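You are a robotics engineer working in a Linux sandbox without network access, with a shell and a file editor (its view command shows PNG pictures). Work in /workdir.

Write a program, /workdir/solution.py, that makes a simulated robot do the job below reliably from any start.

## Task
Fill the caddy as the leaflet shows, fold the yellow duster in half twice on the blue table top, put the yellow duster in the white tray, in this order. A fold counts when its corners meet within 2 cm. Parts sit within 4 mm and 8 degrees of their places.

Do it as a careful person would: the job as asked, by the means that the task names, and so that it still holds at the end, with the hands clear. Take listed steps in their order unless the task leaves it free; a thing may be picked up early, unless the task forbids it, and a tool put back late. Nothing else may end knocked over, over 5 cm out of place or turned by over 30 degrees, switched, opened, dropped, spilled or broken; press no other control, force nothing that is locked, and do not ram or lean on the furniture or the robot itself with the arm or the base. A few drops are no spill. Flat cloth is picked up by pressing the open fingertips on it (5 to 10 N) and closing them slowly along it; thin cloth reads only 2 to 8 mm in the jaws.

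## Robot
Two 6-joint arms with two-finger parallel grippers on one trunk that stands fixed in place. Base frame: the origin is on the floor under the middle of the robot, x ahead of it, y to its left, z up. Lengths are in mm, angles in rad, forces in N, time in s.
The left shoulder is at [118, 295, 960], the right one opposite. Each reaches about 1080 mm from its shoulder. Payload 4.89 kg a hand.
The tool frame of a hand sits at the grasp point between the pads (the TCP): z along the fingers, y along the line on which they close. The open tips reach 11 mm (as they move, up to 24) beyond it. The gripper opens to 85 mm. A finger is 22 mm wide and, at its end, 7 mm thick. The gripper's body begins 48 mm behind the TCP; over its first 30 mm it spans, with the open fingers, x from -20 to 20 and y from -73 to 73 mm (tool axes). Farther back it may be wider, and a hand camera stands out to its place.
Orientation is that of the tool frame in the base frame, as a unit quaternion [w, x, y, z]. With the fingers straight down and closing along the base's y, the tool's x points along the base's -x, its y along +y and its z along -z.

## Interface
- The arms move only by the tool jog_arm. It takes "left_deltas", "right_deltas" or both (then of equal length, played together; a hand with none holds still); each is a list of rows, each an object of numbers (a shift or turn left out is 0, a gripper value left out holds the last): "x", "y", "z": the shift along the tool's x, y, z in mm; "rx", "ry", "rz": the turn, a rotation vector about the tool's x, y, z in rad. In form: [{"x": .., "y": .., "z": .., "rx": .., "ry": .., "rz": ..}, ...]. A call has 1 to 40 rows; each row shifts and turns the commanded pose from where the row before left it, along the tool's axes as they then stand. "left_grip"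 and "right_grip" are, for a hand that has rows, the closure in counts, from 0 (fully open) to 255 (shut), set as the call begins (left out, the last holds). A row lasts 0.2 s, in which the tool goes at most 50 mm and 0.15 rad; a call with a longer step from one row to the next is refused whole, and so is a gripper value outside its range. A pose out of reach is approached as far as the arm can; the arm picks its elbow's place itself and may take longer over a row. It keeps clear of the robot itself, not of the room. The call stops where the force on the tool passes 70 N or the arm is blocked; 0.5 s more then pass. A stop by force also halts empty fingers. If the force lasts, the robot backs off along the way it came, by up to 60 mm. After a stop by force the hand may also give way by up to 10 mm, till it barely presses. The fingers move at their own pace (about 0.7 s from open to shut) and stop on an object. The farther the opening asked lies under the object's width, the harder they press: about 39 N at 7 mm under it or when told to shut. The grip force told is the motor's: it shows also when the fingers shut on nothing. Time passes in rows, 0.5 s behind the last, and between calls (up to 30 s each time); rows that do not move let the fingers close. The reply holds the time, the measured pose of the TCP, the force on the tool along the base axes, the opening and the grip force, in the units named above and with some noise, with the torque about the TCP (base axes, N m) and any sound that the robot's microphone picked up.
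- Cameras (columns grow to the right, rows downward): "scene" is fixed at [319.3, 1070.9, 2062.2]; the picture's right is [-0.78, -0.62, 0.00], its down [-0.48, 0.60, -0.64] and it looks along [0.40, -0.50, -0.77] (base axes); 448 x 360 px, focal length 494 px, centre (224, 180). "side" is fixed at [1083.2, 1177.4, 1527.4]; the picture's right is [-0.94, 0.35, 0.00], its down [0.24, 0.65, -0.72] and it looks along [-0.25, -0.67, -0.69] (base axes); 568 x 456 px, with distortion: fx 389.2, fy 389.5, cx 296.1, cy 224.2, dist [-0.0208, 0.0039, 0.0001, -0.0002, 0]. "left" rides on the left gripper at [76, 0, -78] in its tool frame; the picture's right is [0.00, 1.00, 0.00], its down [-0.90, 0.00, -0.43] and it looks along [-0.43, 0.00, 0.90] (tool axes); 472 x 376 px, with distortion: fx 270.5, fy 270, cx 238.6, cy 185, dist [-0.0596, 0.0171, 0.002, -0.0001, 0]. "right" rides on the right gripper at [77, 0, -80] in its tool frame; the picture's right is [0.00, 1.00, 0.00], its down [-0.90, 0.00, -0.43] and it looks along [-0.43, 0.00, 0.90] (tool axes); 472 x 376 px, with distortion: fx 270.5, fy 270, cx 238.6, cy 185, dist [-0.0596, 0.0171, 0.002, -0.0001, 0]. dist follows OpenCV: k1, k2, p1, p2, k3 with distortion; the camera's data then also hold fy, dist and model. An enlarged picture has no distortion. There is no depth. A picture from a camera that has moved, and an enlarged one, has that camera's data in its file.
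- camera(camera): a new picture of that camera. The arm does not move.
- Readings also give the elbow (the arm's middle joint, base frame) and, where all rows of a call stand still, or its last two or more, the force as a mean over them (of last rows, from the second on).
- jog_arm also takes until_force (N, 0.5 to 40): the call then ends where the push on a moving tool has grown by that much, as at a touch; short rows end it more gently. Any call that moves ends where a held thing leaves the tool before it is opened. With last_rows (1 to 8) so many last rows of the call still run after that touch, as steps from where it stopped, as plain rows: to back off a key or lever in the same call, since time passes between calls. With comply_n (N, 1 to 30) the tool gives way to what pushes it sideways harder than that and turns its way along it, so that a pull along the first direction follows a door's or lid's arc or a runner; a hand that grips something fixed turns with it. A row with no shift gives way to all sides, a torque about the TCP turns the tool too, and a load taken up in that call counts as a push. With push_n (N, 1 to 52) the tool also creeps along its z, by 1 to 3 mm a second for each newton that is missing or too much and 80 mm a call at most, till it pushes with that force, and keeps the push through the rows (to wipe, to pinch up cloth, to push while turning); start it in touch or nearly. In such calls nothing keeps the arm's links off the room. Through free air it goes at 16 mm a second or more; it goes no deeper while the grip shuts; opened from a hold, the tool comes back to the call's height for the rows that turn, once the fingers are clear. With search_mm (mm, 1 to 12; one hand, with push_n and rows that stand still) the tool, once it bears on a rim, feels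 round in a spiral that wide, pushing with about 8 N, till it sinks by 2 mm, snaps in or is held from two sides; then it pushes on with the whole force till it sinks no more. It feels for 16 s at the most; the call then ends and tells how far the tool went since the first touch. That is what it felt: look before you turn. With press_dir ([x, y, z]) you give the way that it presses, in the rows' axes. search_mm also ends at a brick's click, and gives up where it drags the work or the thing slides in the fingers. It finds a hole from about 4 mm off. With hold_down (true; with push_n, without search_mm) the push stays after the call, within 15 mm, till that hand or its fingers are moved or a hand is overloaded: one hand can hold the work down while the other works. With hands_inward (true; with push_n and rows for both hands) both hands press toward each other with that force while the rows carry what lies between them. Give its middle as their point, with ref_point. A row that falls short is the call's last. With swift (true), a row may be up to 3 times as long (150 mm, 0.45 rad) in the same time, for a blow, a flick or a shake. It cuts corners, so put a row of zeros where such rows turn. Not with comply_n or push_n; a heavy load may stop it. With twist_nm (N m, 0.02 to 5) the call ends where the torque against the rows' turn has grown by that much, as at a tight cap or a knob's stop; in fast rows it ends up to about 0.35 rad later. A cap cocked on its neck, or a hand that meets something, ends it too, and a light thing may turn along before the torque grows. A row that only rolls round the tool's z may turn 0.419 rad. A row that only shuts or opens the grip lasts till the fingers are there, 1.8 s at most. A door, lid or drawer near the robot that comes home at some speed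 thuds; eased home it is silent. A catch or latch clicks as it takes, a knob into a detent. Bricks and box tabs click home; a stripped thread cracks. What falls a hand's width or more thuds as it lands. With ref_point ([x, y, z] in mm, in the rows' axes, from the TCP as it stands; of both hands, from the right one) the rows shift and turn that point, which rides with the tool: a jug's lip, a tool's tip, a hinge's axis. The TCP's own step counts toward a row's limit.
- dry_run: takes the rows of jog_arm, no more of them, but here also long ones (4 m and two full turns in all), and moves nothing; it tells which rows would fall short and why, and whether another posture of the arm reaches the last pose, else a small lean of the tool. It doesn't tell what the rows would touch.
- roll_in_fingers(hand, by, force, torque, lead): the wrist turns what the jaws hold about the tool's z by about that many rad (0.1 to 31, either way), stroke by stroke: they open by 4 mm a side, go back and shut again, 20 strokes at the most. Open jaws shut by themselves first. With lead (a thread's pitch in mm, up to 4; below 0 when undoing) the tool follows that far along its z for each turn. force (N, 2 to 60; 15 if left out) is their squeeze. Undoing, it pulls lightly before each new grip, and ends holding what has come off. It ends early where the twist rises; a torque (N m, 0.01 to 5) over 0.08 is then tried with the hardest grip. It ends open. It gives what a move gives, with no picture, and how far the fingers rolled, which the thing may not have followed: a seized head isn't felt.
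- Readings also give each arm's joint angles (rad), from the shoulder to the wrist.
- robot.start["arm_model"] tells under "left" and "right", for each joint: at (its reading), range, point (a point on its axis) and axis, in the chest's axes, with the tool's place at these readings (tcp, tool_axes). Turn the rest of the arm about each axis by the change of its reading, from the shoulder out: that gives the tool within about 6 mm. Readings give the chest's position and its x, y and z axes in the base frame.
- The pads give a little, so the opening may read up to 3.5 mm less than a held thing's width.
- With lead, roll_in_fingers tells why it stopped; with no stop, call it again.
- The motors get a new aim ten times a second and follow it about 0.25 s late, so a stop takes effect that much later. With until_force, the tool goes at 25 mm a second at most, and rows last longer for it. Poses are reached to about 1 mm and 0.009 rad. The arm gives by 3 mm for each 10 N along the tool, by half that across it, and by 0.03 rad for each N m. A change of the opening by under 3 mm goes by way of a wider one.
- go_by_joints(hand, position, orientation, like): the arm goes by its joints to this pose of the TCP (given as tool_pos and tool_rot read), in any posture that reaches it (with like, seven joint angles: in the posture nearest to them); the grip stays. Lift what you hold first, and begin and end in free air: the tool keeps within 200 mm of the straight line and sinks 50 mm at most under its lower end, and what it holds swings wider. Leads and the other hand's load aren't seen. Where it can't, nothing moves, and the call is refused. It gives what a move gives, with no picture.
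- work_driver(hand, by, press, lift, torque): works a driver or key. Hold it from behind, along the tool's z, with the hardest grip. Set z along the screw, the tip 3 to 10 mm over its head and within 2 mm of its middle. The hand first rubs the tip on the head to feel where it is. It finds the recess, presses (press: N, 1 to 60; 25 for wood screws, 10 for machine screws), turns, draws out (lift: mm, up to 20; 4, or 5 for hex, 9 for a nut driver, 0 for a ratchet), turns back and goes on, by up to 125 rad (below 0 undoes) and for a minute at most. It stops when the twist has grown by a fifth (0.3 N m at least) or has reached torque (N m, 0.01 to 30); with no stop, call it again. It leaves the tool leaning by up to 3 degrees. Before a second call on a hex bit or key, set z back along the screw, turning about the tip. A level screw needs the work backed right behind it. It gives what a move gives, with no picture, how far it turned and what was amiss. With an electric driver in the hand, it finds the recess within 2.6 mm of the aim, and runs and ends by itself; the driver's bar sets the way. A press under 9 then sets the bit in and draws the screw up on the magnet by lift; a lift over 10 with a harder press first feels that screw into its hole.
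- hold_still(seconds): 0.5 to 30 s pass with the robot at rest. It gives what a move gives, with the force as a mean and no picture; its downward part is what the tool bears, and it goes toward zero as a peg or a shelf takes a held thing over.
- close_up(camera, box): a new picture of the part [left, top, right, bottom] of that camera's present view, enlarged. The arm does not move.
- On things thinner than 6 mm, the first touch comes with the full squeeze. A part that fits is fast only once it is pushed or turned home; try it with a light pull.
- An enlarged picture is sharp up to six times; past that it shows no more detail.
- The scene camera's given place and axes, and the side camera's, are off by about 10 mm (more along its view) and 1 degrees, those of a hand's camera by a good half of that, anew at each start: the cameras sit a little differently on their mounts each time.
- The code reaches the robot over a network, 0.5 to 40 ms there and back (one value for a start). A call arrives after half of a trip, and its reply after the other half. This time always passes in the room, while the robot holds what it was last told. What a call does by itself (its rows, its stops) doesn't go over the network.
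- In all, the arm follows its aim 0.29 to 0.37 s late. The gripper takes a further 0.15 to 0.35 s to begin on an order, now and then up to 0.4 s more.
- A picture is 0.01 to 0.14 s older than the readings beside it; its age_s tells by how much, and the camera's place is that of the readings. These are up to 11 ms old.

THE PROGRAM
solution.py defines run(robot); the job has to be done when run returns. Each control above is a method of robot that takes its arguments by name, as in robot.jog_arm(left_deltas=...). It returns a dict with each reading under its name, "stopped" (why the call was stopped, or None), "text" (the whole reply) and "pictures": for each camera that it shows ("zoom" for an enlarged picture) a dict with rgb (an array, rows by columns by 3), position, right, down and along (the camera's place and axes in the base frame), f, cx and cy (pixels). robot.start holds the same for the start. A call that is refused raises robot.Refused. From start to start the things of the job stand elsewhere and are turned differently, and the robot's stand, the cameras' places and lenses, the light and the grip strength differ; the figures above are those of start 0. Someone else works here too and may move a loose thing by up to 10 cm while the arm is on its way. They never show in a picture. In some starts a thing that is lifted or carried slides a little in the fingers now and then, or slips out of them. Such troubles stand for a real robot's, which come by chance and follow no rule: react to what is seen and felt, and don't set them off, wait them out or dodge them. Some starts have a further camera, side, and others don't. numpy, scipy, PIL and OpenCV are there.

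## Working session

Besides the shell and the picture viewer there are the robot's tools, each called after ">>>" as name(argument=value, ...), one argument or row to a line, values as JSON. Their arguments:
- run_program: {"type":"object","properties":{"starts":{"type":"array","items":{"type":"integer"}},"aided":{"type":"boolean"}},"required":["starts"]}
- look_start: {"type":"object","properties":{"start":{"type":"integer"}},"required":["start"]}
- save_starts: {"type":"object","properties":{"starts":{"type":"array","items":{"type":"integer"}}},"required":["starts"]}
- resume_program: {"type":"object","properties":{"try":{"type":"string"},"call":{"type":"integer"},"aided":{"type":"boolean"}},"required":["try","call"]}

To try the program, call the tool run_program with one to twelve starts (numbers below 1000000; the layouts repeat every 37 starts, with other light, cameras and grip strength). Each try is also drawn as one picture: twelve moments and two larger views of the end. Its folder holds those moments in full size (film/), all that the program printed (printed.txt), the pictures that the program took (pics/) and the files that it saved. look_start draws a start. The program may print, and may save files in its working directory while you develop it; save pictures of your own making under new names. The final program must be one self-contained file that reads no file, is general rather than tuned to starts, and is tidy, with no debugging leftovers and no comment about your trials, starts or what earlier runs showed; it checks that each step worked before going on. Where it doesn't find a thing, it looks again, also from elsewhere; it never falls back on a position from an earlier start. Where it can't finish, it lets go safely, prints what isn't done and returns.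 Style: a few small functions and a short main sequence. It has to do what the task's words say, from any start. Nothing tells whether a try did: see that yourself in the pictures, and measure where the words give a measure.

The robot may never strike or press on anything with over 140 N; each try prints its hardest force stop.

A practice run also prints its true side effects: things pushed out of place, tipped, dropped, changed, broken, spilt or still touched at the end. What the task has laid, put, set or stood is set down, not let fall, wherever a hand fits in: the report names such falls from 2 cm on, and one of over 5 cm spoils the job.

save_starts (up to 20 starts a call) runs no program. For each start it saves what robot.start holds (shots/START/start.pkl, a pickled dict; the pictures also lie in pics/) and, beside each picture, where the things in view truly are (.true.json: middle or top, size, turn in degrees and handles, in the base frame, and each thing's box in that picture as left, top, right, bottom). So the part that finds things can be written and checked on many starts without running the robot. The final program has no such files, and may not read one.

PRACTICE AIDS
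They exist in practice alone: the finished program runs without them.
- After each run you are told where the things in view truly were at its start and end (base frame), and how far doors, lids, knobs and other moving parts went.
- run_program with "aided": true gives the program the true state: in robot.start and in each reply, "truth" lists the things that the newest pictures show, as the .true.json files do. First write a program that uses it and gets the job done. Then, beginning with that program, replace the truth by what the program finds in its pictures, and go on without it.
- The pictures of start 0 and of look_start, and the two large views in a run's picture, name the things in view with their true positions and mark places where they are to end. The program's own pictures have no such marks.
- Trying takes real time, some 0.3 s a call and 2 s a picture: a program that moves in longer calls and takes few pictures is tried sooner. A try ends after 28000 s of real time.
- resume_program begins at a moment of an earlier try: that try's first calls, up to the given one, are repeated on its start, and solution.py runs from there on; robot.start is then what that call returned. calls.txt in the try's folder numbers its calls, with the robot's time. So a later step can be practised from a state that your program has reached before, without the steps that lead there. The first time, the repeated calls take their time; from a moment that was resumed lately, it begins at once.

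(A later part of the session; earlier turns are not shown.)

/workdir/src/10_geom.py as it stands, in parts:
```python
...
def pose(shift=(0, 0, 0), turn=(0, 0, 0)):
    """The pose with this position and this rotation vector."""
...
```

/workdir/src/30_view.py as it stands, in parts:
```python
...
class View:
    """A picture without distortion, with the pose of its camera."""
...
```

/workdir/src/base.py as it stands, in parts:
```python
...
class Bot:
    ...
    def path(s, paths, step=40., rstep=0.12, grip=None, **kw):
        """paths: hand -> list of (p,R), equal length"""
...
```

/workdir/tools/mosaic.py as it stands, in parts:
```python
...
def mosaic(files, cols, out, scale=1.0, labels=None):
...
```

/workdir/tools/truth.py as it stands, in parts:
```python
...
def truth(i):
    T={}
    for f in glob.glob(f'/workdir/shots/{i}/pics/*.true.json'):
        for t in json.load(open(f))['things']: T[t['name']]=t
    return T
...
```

```bash
cd /workdir && ls && wc -l src/*.py tools/*
```

```text
__pycache__
exp.py
mk.sh
pics
runs
shots
solution.py
src
start0
tools
view
   95 src/10_geom.py
  127 src/20_arm.py
   67 src/30_view.py
   84 src/base.py
   99 src/kin0.py
   23 tools/meas.py
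   15 tools/mosaic.py
   13 tools/show.sh
   10 tools/truth.py
  533 total
```

```bash
cd /workdir && cat src/10_geom.py src/20_arm.py src/30_view.py
```

```text
"""Fill the track care caddy, fold the yellow duster twice and lay it in the white tray.

Lengths are in mm. A pose is a 4 x 4 matrix; most helpers also take stacks of poses.
"""
import itertools

import cv2
import numpy as np
from scipy import ndimage
from scipy.spatial.transform import Rotation

X, Y, Z = np.eye(3)


class Trouble(Exception):
    """A step did not work out."""


# ---------------------------------------------------------------- geometry

def norm(v):
    return np.linalg.norm(v, axis=-1)


def unit(v):
    return np.asarray(v, float) / np.maximum(norm(v), 1e-9)[..., None]


def dot(a, b):
    return np.sum(a * b, axis=-1)


def pose(shift=(0, 0, 0), turn=(0, 0, 0)):
    """The pose with this position and this rotation vector."""
    shift, turn = np.broadcast_arrays(np.asarray(shift, float), np.asarray(turn, float))
    T = np.zeros(shift.shape[:-1] + (4, 4))
    T[..., :3, :3] = Rotation.from_rotvec(turn.reshape(-1, 3).copy()).as_matrix().reshape(shift.shape + (3,))
    T[..., :3, 3], T[..., 3, 3] = shift, 1
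    return T


def frame(origin, x, z):
    """The pose at origin with this z axis, and its x axis as near to x as can be."""
    origin, x, z = np.broadcast_arrays(origin, x, unit(z))
    y = unit(np.cross(z, x))
    T = pose(origin)
    T[..., :3, :3] = np.stack([np.cross(y, z), y, z], axis=-1)
    return T


def at(T):
    return T[..., :3, 3]


def axis(T, k):
    return T[..., :3, k]


def carry(T, points):
    """Points (n x 3) given in T, expressed in T's parent frame."""
    return np.asarray(points, float) @ np.swapaxes(T[..., :3, :3], -1, -2) + at(T)[..., None, :]


def local(T, points):
    """Points given in T's parent frame, expressed in T."""
    return (points - at(T)) @ T[:3, :3]


def shifted(T, by):
    return pose(by) @ T


def step_between(A, B):
    """Shift and rotation vector that take pose A to pose B, in A's axes."""
    D = np.linalg.inv(A) @ B
    return np.r_[at(D), Rotation.from_matrix(D[:3, :3]).as_rotvec()]


def heading(angle):
    return np.stack([np.cos(angle), np.sin(angle), 0 * angle], axis=-1)


def bearing(v):
    return np.arctan2(v[..., 1], v[..., 0])


def level(v):
    return unit(v * [1, 1, 0])


def grid(*ranges):
    """All combinations of the ranges' values, one per row."""
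    return np.stack(np.meshgrid(*ranges, indexing="ij"), axis=-1).reshape(-1, len(ranges)).astype(float)


# ---------------------------------------------------------------- arms

UPPER_ARM, FOREARM, WRIST_OFFSET, WRIST_LINK, TOOL_LENGTH = 425, 392, 134, 100, 242
REACH = 803
MOST_ROLL = 2.95
FULLY_OPEN = 85


class Arm:
    """One arm: its latest readings, its kinematics and its hand camera."""

    def __init__(self, robot, name, readings):
        self.robot, self.name, self.readings = robot, name, readings
        self.side = 1 if name == "left" else -1
        self.shoulder = np.array(robot.start["arm_model"][name]["point"][0]) + robot.start["chest position"]
        self.lens = lens = robot.start["pictures"][name]
        self.camera_in_tool = np.linalg.inv(self.pose) @ frame(lens["position"], lens["right"], lens["along"])
        self.mount_error = np.eye(4)

    @property
    def pose(self):
        return pose(self.readings[self.name + "_tool_pos"],
                    Rotation.from_quat(np.roll(self.readings[self.name + "_tool_rot"], -1)).as_rotvec())

    @property
    def opening(self):
        return self.readings[self.name + "_grip_width"]

    @property
    def force(self):
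        return np.array(self.readings[self.name + "_ft_force"])

    def wrist(self, tcp, z):
        """Normal of the arm's plane, direction of the last wrist link, and that link's inner end."""
        centre = tcp - TOOL_LENGTH * z - self.shoulder
        swing = bearing(centre) + self.side * np.arcsin(np.minimum(1, WRIST_OFFSET / norm(centre[..., :2])))
        normal = heading(swing + np.pi / 2)
        link = unit(np.cross(z, normal))
        return normal, link, centre - WRIST_LINK * link + self.side * WRIST_OFFSET * normal

    def roll(self, T):
        _, link, _ = self.wrist(at(T), axis(T, 2))
        return np.arctan2(dot(axis(T, 2), np.cross(link, axis(T, 0))), -dot(link, axis(T, 0)))

    def rolled(self, tcp, z, roll):
        """The tool pose with this position, finger direction and angle of the last joint."""
        _, link, _ = self.wrist(tcp, z)
        return frame(tcp, np.sin(roll)[..., None] * np.cross(z, link) - np.cos(roll)[..., None] * link, z)

    def reaches(self, T):
        normal, _, inner = self.wrist(at(T), axis(T, 2))
        outward = dot(inner, np.cross(normal, Z))
        return (norm(inner) < REACH) & (outward > 120) & (np.abs(self.roll(T)) < MOST_ROLL)

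    def links(self, T):
        """Centres of balls of about 50 mm radius that fill the wrist and the forearm."""
        normal, link, inner = self.wrist(at(T), axis(T, 2))
        span = np.minimum(norm(inner), UPPER_ARM + FOREARM - 1)[..., None]
        ahead = (UPPER_ARM ** 2 - FOREARM ** 2 + span ** 2) / (2 * span)
        elbow = ahead * unit(inner) + np.sqrt(UPPER_ARM ** 2 - ahead ** 2) * np.cross(unit(inner), normal)
        joint = inner - self.side * WRIST_OFFSET * normal
        balls = [joint + s * link for s in (0, 50, 100)] + [inner + self.side * s * normal for s in (-80, -35, 15)]
        balls += [inner + t * (elbow - inner) for t in np.linspace(0.12, 1, 8)]
        return np.stack(balls, axis=-2) + self.shoulder

    def between(self, A, B, count):
        """Poses from A to B on a straight line, with the last joint turning evenly within its range."""
        t = np.arange(1, count + 1) / count
        blend = lambda a, b: a + np.multiply.outer(t, b - a)
        return self.rolled(blend(at(A), at(B)), unit(blend(axis(A, 2), axis(B, 2))), blend(self.roll(A), self.roll(B)))

    def rows_needed(self, A, B, speed):
        turn = abs(self.roll(B) - self.roll(A)) + norm(axis(B, 2) - axis(A, 2))
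        return int(max(norm(at(B) - at(A)) / (0.2 * speed), turn / 0.11)) + 1

    def go(self, *path, **options):
        return move({self: path}, **options)

    def settle_at(self, T, **options):
        """Go to T and trim away what is left of the error."""
        for _ in range(4):
            self.go(T, **options)
            error = step_between(self.pose, T)
            if norm(error[:3]) < 0.35 and norm(error[3:]) < 0.004:
                break

    def grip(self, opening, **options):
        jog({self: [np.zeros(6)] * options.pop("rows", 1)}, opening=opening, **options)


def jog(rows, opening=None, **options):
    """Play rows of steps on one or both arms. True if the call ended at a touch that was asked for."""
    first = next(iter(rows))
    for start in range(0, len(rows[first]), 40):
        call = dict(options)
        for arm, steps in rows.items():
            call[arm.name + "_deltas"] = [dict(zip(("x", "y", "z", "rx", "ry", "rz"), map(float, step)))
                                          for step in steps[start:start + 40]]
            if opening is not None and start == 0:
                call[arm.name + "_grip"] = int(np.clip(255 - 3 * opening, 0, 255))
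        try:
            first.readings.update(first.robot.jog_arm(**call))
        except first.robot.Refused as refusal:
            raise Trouble(f"a move was refused: {refusal}")
        stop = first.readings["stopped"]
        if stop and "as much as was asked" not in stop:
            raise Trouble(f"a move {stop}")
        if stop:
            return True
    return False


def move(paths, speed=200, **options):
    """Take one or both arms through equally many poses, in step with each other."""
    trail = {arm: [arm.pose] for arm in paths}
    for goals in zip(*paths.values()):
        count = max(arm.rows_needed(trail[arm][-1], goal, speed) for arm, goal in zip(paths, goals))
        for arm, goal in zip(paths, goals):
            trail[arm] += list(arm.between(trail[arm][-1], goal, count))
    steps = {arm: np.array([step_between(A, B) for A, B in zip(poses, poses[1:])]) for arm, poses in trail.items()}
    splits = np.max([norm(s[:, 3:]) // 0.145 for s in steps.values()], axis=0).astype(int) + 1
    rows = {arm: list(np.repeat(s / splits[:, None], splits, axis=0)) for arm, s in steps.items()}
    if "until_force" not in options:
        rows = {arm: r + [np.zeros(6)] for arm, r in rows.items()}
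    return jog(rows, **options)


# ---------------------------------------------------------------- pictures

CAMERA_AT = np.array([76.5, 0, -79])
CLEAR_SIGHT = unit([-0.23, 0, 1])


class View:
    """A picture without distortion, with the pose of its camera."""

    def __init__(self, picture, arm=None):
        rgb, self.f, self.centre = picture["rgb"], picture["f"], np.array([picture["cx"], picture["cy"]])
        if "dist" in picture:
            lens = lambda fy: np.array([[self.f, 0, self.centre[0]], [0, fy, self.centre[1]], [0, 0, 1]])
            rgb = cv2.undistort(rgb, lens(picture["fy"]), np.array(picture["dist"], float), None, lens(self.f))
        self.rgb = rgb.astype(np.float32)
        self.size = np.array(rgb.shape[1::-1])
        self.told = frame(np.array(picture["position"]), np.array(picture["right"]), np.array(picture["along"]))
        self.arm = arm
        self.tool, self.opening = (arm.pose, arm.opening) if arm else (None, None)

    @property
    def camera(self):
        return self.told @ self.arm.mount_error if self.arm else self.told

    def project(self, points):
        p = local(self.camera, points)
        return self.centre + self.f * p[..., :2] / np.maximum(p[..., 2:], 1e-3)

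    def on_plane(self, pixels, height):
        """Where the pixels' rays meet the level plane at this height."""
        rays = np.insert((pixels - self.centre) / self.f, 2, 1, axis=-1) @ self.camera[:3, :3].T
        return at(self.camera) + rays * (height - at(self.camera)[2]) / rays[..., 2:]

    def pixel_size(self, point):
        return norm(point - at(self.camera)) / self.f


def sample(image, pixels):
    """The image's values at fractional pixels; zero outside of it."""
    flat = np.clip(pixels, -9, 9999).reshape(-1, 2).astype(np.float32)
    padded = np.resize(flat, (len(flat) // 1024 + 1, 1024, 2))
    values = cv2.remap(image, padded, None, cv2.INTER_LINEAR)
    return values.reshape((-1,) + image.shape[2:])[:len(flat)].reshape(pixels.shape[:-1] + image.shape[2:])


def snap(arm, target=None, width=None):
    """A picture from the hand camera; with a target, enlarged to about this width round it."""
    if target is None:
        return View(arm.robot.camera(camera=arm.name)["pictures"][arm.name], arm)
    lens = arm.lens
    camera = arm.pose @ arm.camera_in_tool @ arm.mount_error
    p, size = local(camera, target), np.array(lens["rgb"].shape[1::-1])
    middle = np.array([lens["cx"], lens["cy"]]) + lens["f"] * p[:2] / p[2]
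    half = size * np.clip(lens["f"] * width / p[2] / size[1], 1 / 6, 1) / 2
    middle = np.clip(middle, half, size - half)
    box = np.clip(np.r_[middle - half, middle + half], 0, np.r_[size, size])
    return View(arm.robot.close_up(camera=arm.name, box=box.tolist())["pictures"]["zoom"], arm)


def sight_pose(eye, target, yaw):
    """The tool pose that has the camera at eye and the target clear of the fingers in its picture."""
    upright = frame(np.zeros(3), -heading(np.float64(yaw)), -Z)
    now, wanted = upright[:3, :3] @ CLEAR_SIGHT, unit(target - eye)
    swing = unit(np.cross(now, wanted)) * np.arccos(np.clip(now @ wanted, -1, 1))
    return pose(eye, swing) @ upright @ pose(-CAMERA_AT)
```

```bash
cd /workdir && cat exp.py && cat tools/truth.py tools/mosaic.py tools/meas.py tools/show.sh mk.sh
```

```text
import pickle
def run(robot):
    rd=dict(robot.start); L,R=Arm(robot,'left',rd),Arm(robot,'right',rd)
    T={t['name']:t for t in rd['truth']}; t=T['blue table top']; a=np.radians(t['yaw']+90); TF=pose(t['top'],a*Z)
    W=lambda *p: carry(TF,[p])[0]
    M,H=(L,R) if abs(a)<.1 else (R,L)
    H.go(frame(np.array([440,450*H.side,1100.]),-X,-Z))
    out=[]
    class Tap:
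        Refused=robot.Refused; start=robot.start
        def jog_arm(s,**k): return robot.jog_arm(**k)
        def keep(s,r):
            p=dict(next(iter(r['pictures'].values()))); p['rgb']=cv2.imencode('.png',p['rgb'])[1]
            out.append((s.tag,p,M.pose,M.opening))
            for t in r.get('truth') or []: T[t['name']]=t
            return r
        def camera(s,**k): return s.keep(robot.camera(**k))
        def close_up(s,**k): return s.keep(robot.close_up(**k))
    tap=M.robot=Tap()
    def look(tag,target,off,dyaw=0,width=None):
        eye=target+TF[:3,:3]@np.array(off,float)
        for k in range(40):
            yaw=bearing(target-M.shoulder)+dyaw if dyaw else a
            P=sight_pose(eye,target,yaw)
            if M.reaches(P): break
            eye=eye+15*level(M.shoulder-eye)
        M.go(P,speed=240); tap.tag=tag; snap(M,target if width else None,width)
    look('over',W(-80,-250,0),(-150,40,470)); look('over',W(-80,250,0),(-150,0,470))
    c=W(-32,270,31)
    for off,dy in (((-10,0,290),0),((-30,-110,270),1.3),((-30,110,270),-1.3),((-150,0,250),0)):
        look('cal',c,off,dy,190)
    for x,y,ox in ((-130,430,-10),(-130,270,-10),(-130,110,-10),(-130,-50,-10),(-200,-30,-110),(-200,130,-110),(-200,290,-110),(-200,450,-110)):
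        look('survey',W(x,y,0),(ox,0,320))
    for n in ['cleaner bottle','oil bottle','graphite tube','wheel gauge','grease pot','abrasive block','wheel brush']:
        if n not in T: continue
        for off in ((-90,70,230),(10,-70,240)):
            look(n,np.array(T[n]['centre']),off,0,110 if T[n]['size'][2]>50 else 80)
    pickle.dump(dict(out=out,truth=T,arm=M.name,start={k:v for k,v in robot.start.items() if k!='pictures'},lens={k:v for k,v in M.lens.items()}),open('data.pkl','wb'))
import json,glob,numpy as np
def truth(i):
    T={}
    for f in glob.glob(f'/workdir/shots/{i}/pics/*.true.json'):
        for t in json.load(open(f))['things']: T[t['name']]=t
    return T
def tframe(T):
    t=T['blue table top']; a=np.radians(t['yaw']+90)
    R=np.array([[np.cos(a),-np.sin(a),0],[np.sin(a),np.cos(a),0],[0,0,1]]); o=np.array(t['top'])
    return R,o,t['yaw']+90
import sys, cv2, numpy as np
def mosaic(files, cols, out, scale=1.0, labels=None):
    ims=[cv2.imread(f) if isinstance(f,str) else f for f in files]
    ims=[np.zeros((10,10,3),np.uint8) if i is None else i for i in ims]
    ims=[cv2.resize(i,None,fx=scale,fy=scale,interpolation=cv2.INTER_CUBIC if scale>1 else cv2.INTER_AREA) if scale!=1 else i for i in ims]
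    h=max(i.shape[0] for i in ims); w=max(i.shape[1] for i in ims)
    rows=(len(ims)+cols-1)//cols
    M=np.zeros((rows*h,cols*w,3),np.uint8)
    for k,i in enumerate(ims):
        r,c=divmod(k,cols); M[r*h:r*h+i.shape[0],c*w:c*w+i.shape[1]]=i
        if labels: cv2.putText(M,str(labels[k]),(c*w+3,r*h+16),0,0.55,(0,0,255),2)
    cv2.imwrite(out,M)
if __name__=='__main__':
    fs=sys.argv[4:]
    mosaic(fs,int(sys.argv[2]),sys.argv[1],float(sys.argv[3]),[f.split('/')[-1][:-4] for f in fs])
import sys,json,pickle,glob; sys.path.insert(0,'tools')
import numpy as np, cv2
from mosaic import mosaic
def load(f):
    v=json.load(open(f[:-4]+'.json')); v['rgb']=cv2.imread(f)[:,:,::-1].copy(); return v
def proj(v,P):
    d=P-np.array(v['position']); z=d@np.array(v['along'])
    return np.stack([v['cx']+v['f']*(d@np.array(v['right']))/z, v['cy']+v['f']*(d@np.array(v['down']))/z],-1)
def rect(v,o,ex,ey,xr,yr,s,grid=10,gain=1,pr=proj):
    X,Y=np.meshgrid(np.arange(xr[0],xr[1],1/s),np.arange(yr[0],yr[1],1/s))
    uv=pr(v,o+X[...,None]*ex+Y[...,None]*ey).astype(np.float32)
    im=cv2.remap((v['rgb'] if isinstance(v,dict) else v.rgb)[:,:,::-1].copy(),uv[...,0],uv[...,1],cv2.INTER_CUBIC)
    im=(255*(im/255.)**(1/gain)).astype(np.uint8)
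    if grid:
        ov=im.copy()
        for x in range(int(np.ceil(xr[0]/grid))*grid,xr[1],grid):
            cv2.line(ov,(int((x-xr[0])*s),0),(int((x-xr[0])*s),9999),(0,255,0) if x%50==0 else (255,255,0),1)
        for y in range(int(np.ceil(yr[0]/grid))*grid,yr[1],grid):
            cv2.line(ov,(0,int((y-yr[0])*s)),(9999,int((y-yr[0])*s)),(0,255,0) if y%50==0 else (255,255,0),1)
        im=cv2.addWeighted(im,.7,ov,.3,0)
        for x in range(int(np.ceil(xr[0]/50))*50,xr[1],50): cv2.putText(im,str(x),(int((x-xr[0])*s),12),0,.45,(0,0,255),1)
        for y in range(int(np.ceil(yr[0]/50))*50,yr[1],50): cv2.putText(im,str(y),(0,int((y-yr[0])*s)),0,.45,(0,0,255),1)
    return im
#!/bin/bash
# show.sh cols scale [glob]  : logs and pictures of the last batch
cd /workdir; n=$(ls -d runs/* | tail -1 | cut -d_ -f1); date
for d in ${n}_*; do echo $d; cut -c1-${W:-220} $d/log.txt | grep -E "${G:-.}"; done
python3 - "$n" "$1" "$2" "${3:-*zoom}" <<'P'
import sys,glob; sys.path.insert(0,'tools')
from mosaic import *
n,cols,sc,g=sys.argv[1:]; cols=int(cols); F=[];L=[]
for d in sorted(glob.glob(n+'_*')):
    f=[x for x in sorted(glob.glob(f'{d}/pics/{g}.png')) if '/000_' not in x][-cols:] if '/' not in g else sorted(glob.glob(f'{d}/{g}'))[-cols:]
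    f+=[None]*(cols-len(f)); F+=f; L+=[d.split('start')[1]+':'+(x.split('/')[-1][:3] if x else '') for x in f]
mosaic(F,cols,'view/a.png',float(sc),L)
P
#!/bin/bash
cd /workdir; cat "$@" > solution.py; python3 -m py_compile solution.py
```

```bash
cd /workdir && cat > tools/data.py <<'E'
"""Offline access to the collected picture sets."""
import sys,pickle,glob,types; sys.path.insert(0,'/workdir/tools'); sys.path.insert(0,'/workdir')
import numpy as np, cv2
from mosaic import mosaic
def build(extra=()):
    m=types.ModuleType('S')
    for f in sorted(glob.glob('/workdir/src/[0-9]*.py'))+list(extra):
        exec(compile(open(f).read(),f,'exec'),m.__dict__)
    return m
class FakeArm:
    def __init__(s): s.mount_error=np.eye(4); s.pose=None; s.opening=None
def load(S,path):
    d=pickle.load(open(path,'rb')); arm=FakeArm(); views=[]
    for tag,p,tool,op in d['out']:
        p=dict(p); p['rgb']=cv2.imdecode(p['rgb'],1); arm.pose,arm.opening=tool,op
        v=S.View(p,arm); v.tag=tag; views.append(v)
    T=d['truth']; t=T['blue table top']; a=np.radians(t['yaw']+90)
    return types.SimpleNamespace(views=views,arm=arm,truth=T,TF=S.pose(t['top'],a*S.Z),d=d,name=path.split('start')[1].split('/')[0])
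def sets(): return sorted(glob.glob('/workdir/runs/*/data.pkl'))
def bgr(v): return np.clip(v.rgb[:,:,::-1],0,255).astype(np.uint8).copy()
E
python3 - <<'E'
import sys; sys.path.insert(0,'tools')
from data import *
S=build()
D=load(S,sets()[0])
print(D.name,[v.tag for v in D.views])
for n,t in D.truth.items(): print(n,{k:v for k,v in t.items() if k!='name'})
mosaic([bgr(v) for v in D.views[:14]],4,'view/a.png',1,[v.tag for v in D.views[:14]])
E
```

```text
37 ['over', 'over', 'cal', 'cal', 'cal', 'cal', 'survey', 'survey', 'survey', 'survey', 'survey', 'survey', 'survey', 'survey', 'cleaner bottle', 'cleaner bottle', 'oil bottle', 'oil bottle', 'graphite tube', 'graphite tube', 'wheel gauge', 'wheel gauge', 'grease pot', 'grease pot', 'abrasive block', 'abrasive block', 'wheel brush', 'wheel brush']
cleaner bottle {'centre': [780.0, 542.0, 788.0], 'size': [33.0, 33.0, 78.0], 'yaw': -90.0, 'tilt': 0, 'foot_top_z': [749.0, 827.0]}
oil bottle {'centre': [880.0, 246.0, 779.0], 'size': [25.0, 25.0, 78.0], 'yaw': -74.0, 'tilt': 0, 'foot_top_z': [740.0, 818.0]}
graphite tube {'centre': [780.0, 475.0, 794.0], 'size': [19.0, 19.0, 90.0], 'yaw': -90.0, 'tilt': 0, 'foot_top_z': [749.0, 839.0]}
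wheel gauge {'centre': [716.0, 219.0, 757.0], 'size': [14.0, 22.0, 34.0], 'yaw': 149.0, 'tilt': 0, 'foot_top_z': [740.0, 774.0]}
grease pot {'centre': [739.0, 411.0, 766.0], 'size': [39.0, 39.0, 34.0], 'yaw': -6.0, 'tilt': 0, 'foot_top_z': [749.0, 783.0]}
abrasive block {'centre': [634.0, 414.0, 750.0], 'size': [50.0, 20.0, 32.0], 'yaw': -63.0, 'tilt': 90, 'foot_top_z': [740.0, 760.0]}
wheel brush {'centre': [688.0, 327.0, 748.0], 'size': [40.0, 16.0, 36.0], 'yaw': -131.0, 'tilt': 90, 'foot_top_z': [740.0, 756.0]}
yellow duster {'centre': [770.0, 147.0, 759.0], 'corners': [[686.0, 237.0, 753.0], [662.0, 103.0, 743.0], [859.0, 103.0, 763.0], [851.0, 205.0, 758.0]], 'top_z': 793.0, 'own_corners': [[815.0, 170.0, 741.0], [859.0, 103.0, 763.0], [701.0, 148.0, 741.0], [686.0, 237.0, 753.0]], 'lies_open': 0.24}
blue table top {'top': [930.0, 200.0, 740.0], 'size': [1190.0, 610.0], 'yaw': -90.0}
white tray inside {'top': [827.0, -183.0, 744.0], 'size': [212.0, 212.0], 'yaw': -120.0}
small parts board {'centre': [815.0, 470.0, 744.0], 'size': [220.0, 300.0, 9.0], 'yaw': -90.0, 'tilt': 0, 'foot_top_z': [740.0, 749.0]}
white tray {'centre': [827.0, -183.0, 751.0], 'size': [220.0, 220.0, 22.0], 'yaw': -120.0, 'tilt': 0, 'foot_top_z': [740.0, 762.0]}
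track care caddy {'centre': [898.0, 470.0, 760.0], 'size': [196.0, 112.0, 22.0], 'yaw': -90.0, 'tilt': 0, 'foot_top_z': [749.0, 771.0]}
caddy leaflet {'centre': [1105.0, 525.0, 873.0], 'size': [420.0, 193.0, 265.0], 'yaw': -94.0, 'tilt': 0, 'foot_top_z': [740.0, 1005.0]}
green t-shirt {'centre': [1099.0, 170.0, 775.0], 'corners': [[1137.0, 255.0, 750.0], [990.0, 238.0, 744.0], [1071.0, 70.0, 746.0], [1201.0, 107.0, 747.0]], 'top_z': 868.0, 'own_corners': [[1018.0, 175.0, 742.0], [1094.0, 193.0, 741.0], [1115.0, 72.0, 741.0], [1038.0, 243.0, 743.0]], 'lies_open': 0.18, 'neck': [1191.0, 117.0, 742.0]}
track rubber {'centre': [390.0, 820.0, 760.0], 'size': [50.0, 28.0, 20.0], 'yaw': 15.0, 'tilt': 0, 'foot_top_z': [750.0, 770.0]}
```

View /workdir/view/a.png

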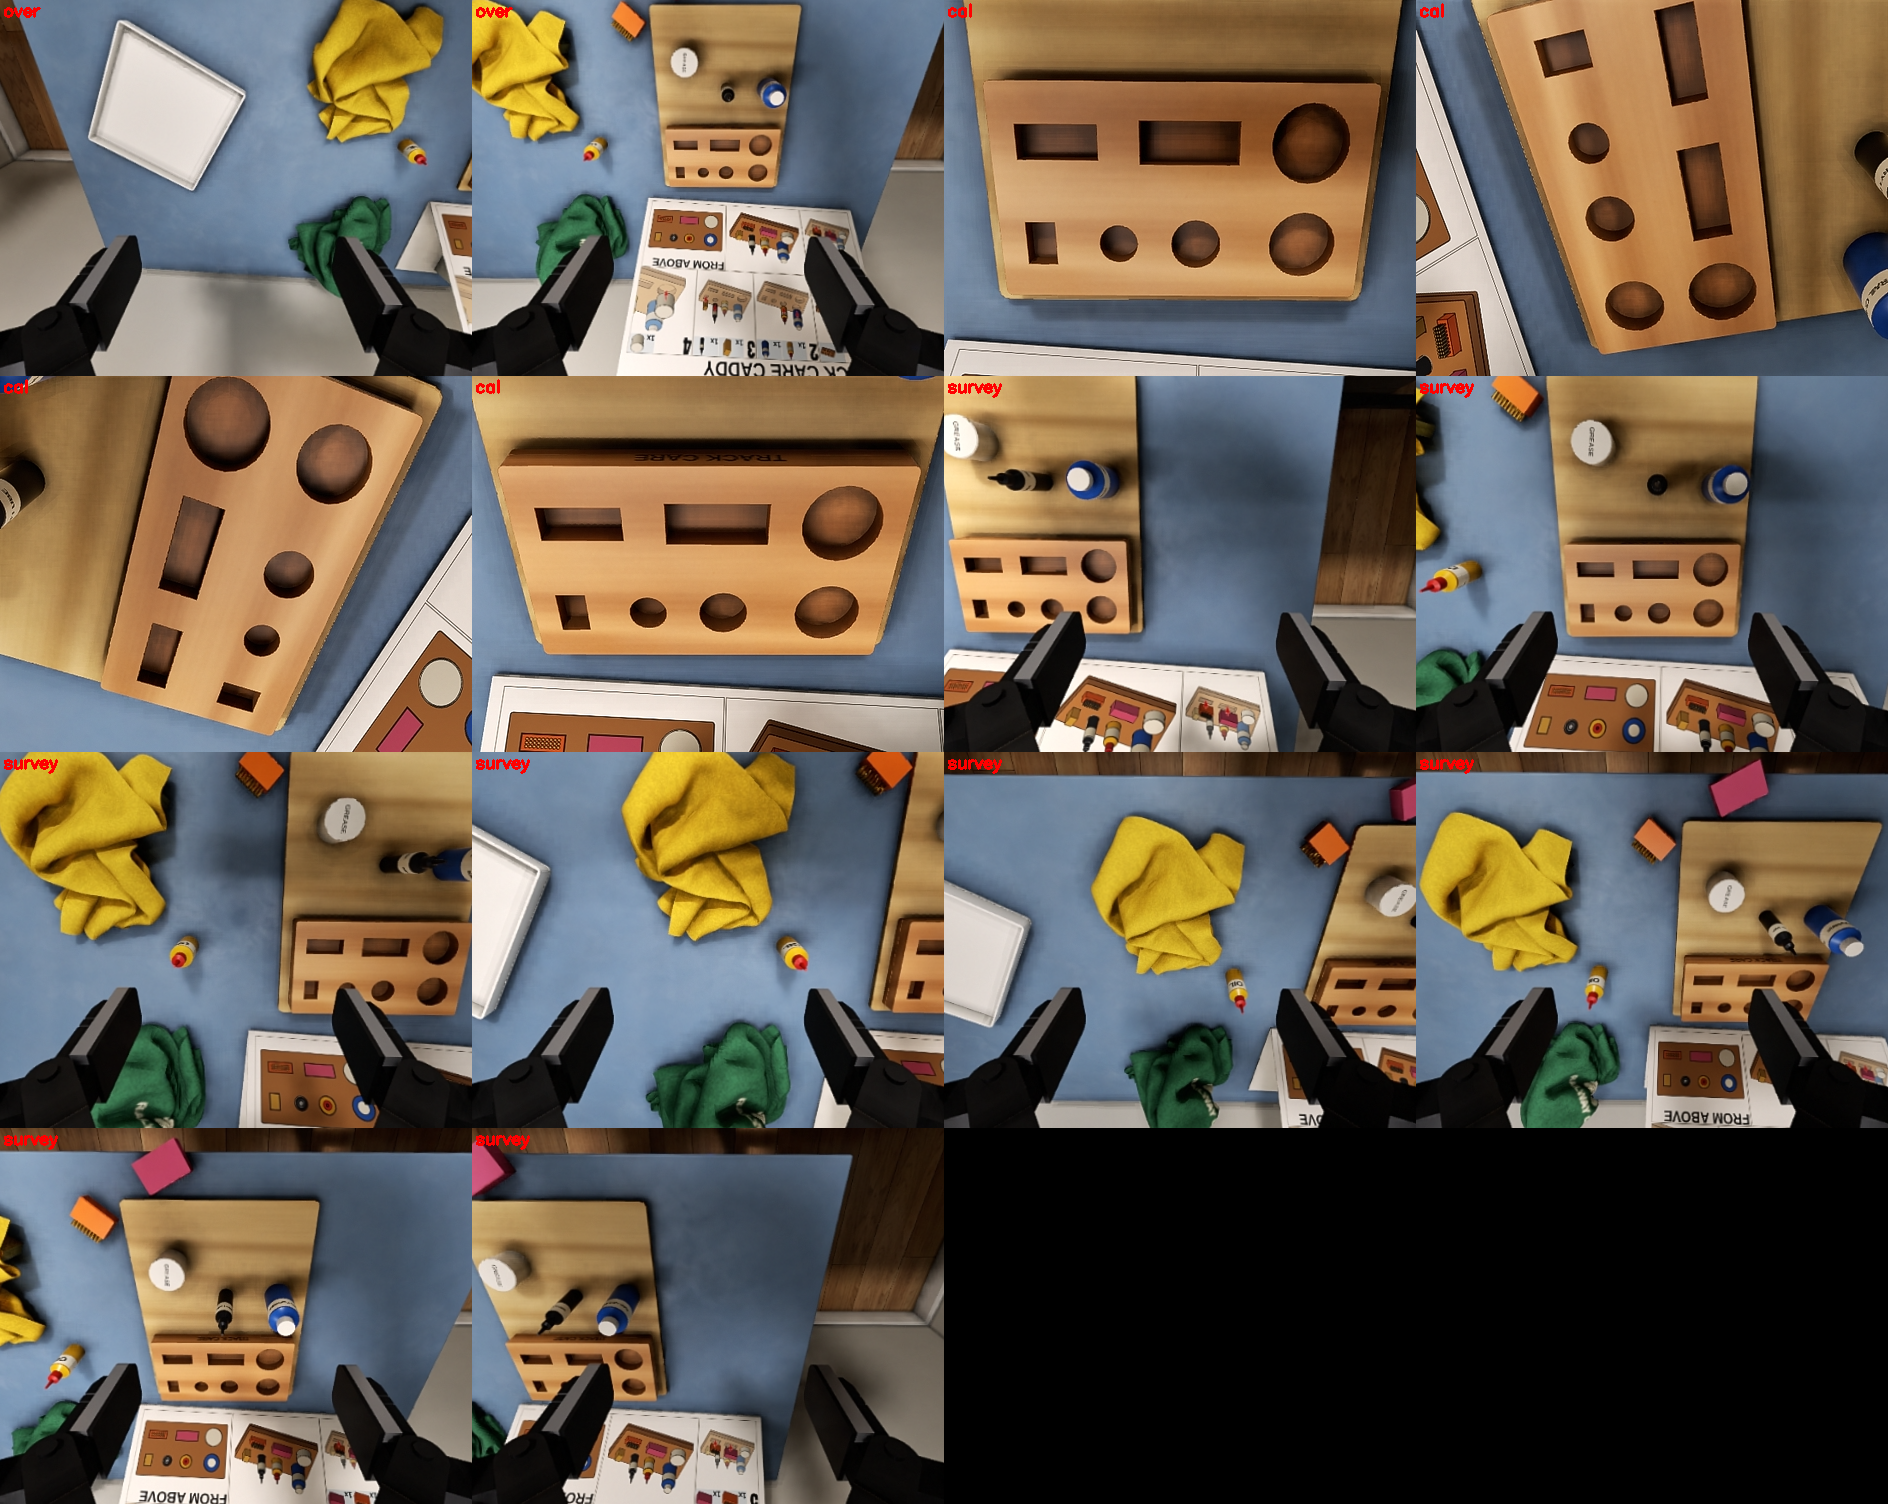

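```bash
cd /workdir && python3 - <<'E'
import sys; sys.path.insert(0,'tools')
from data import *
S=build()
F=[];L=[]
for p in sets()[1:7]:
    D=load(S,p)
    vs=D.views[14:][::2]
    F+=[bgr(v) for v in vs]+[None]*(7-len(vs)); L+=[D.name+v.tag[:8] for v in vs]+['']*(7-len(vs))
mosaic(F,7,'view/a.png',0.55,L)
E
```

```text
(no output)
```

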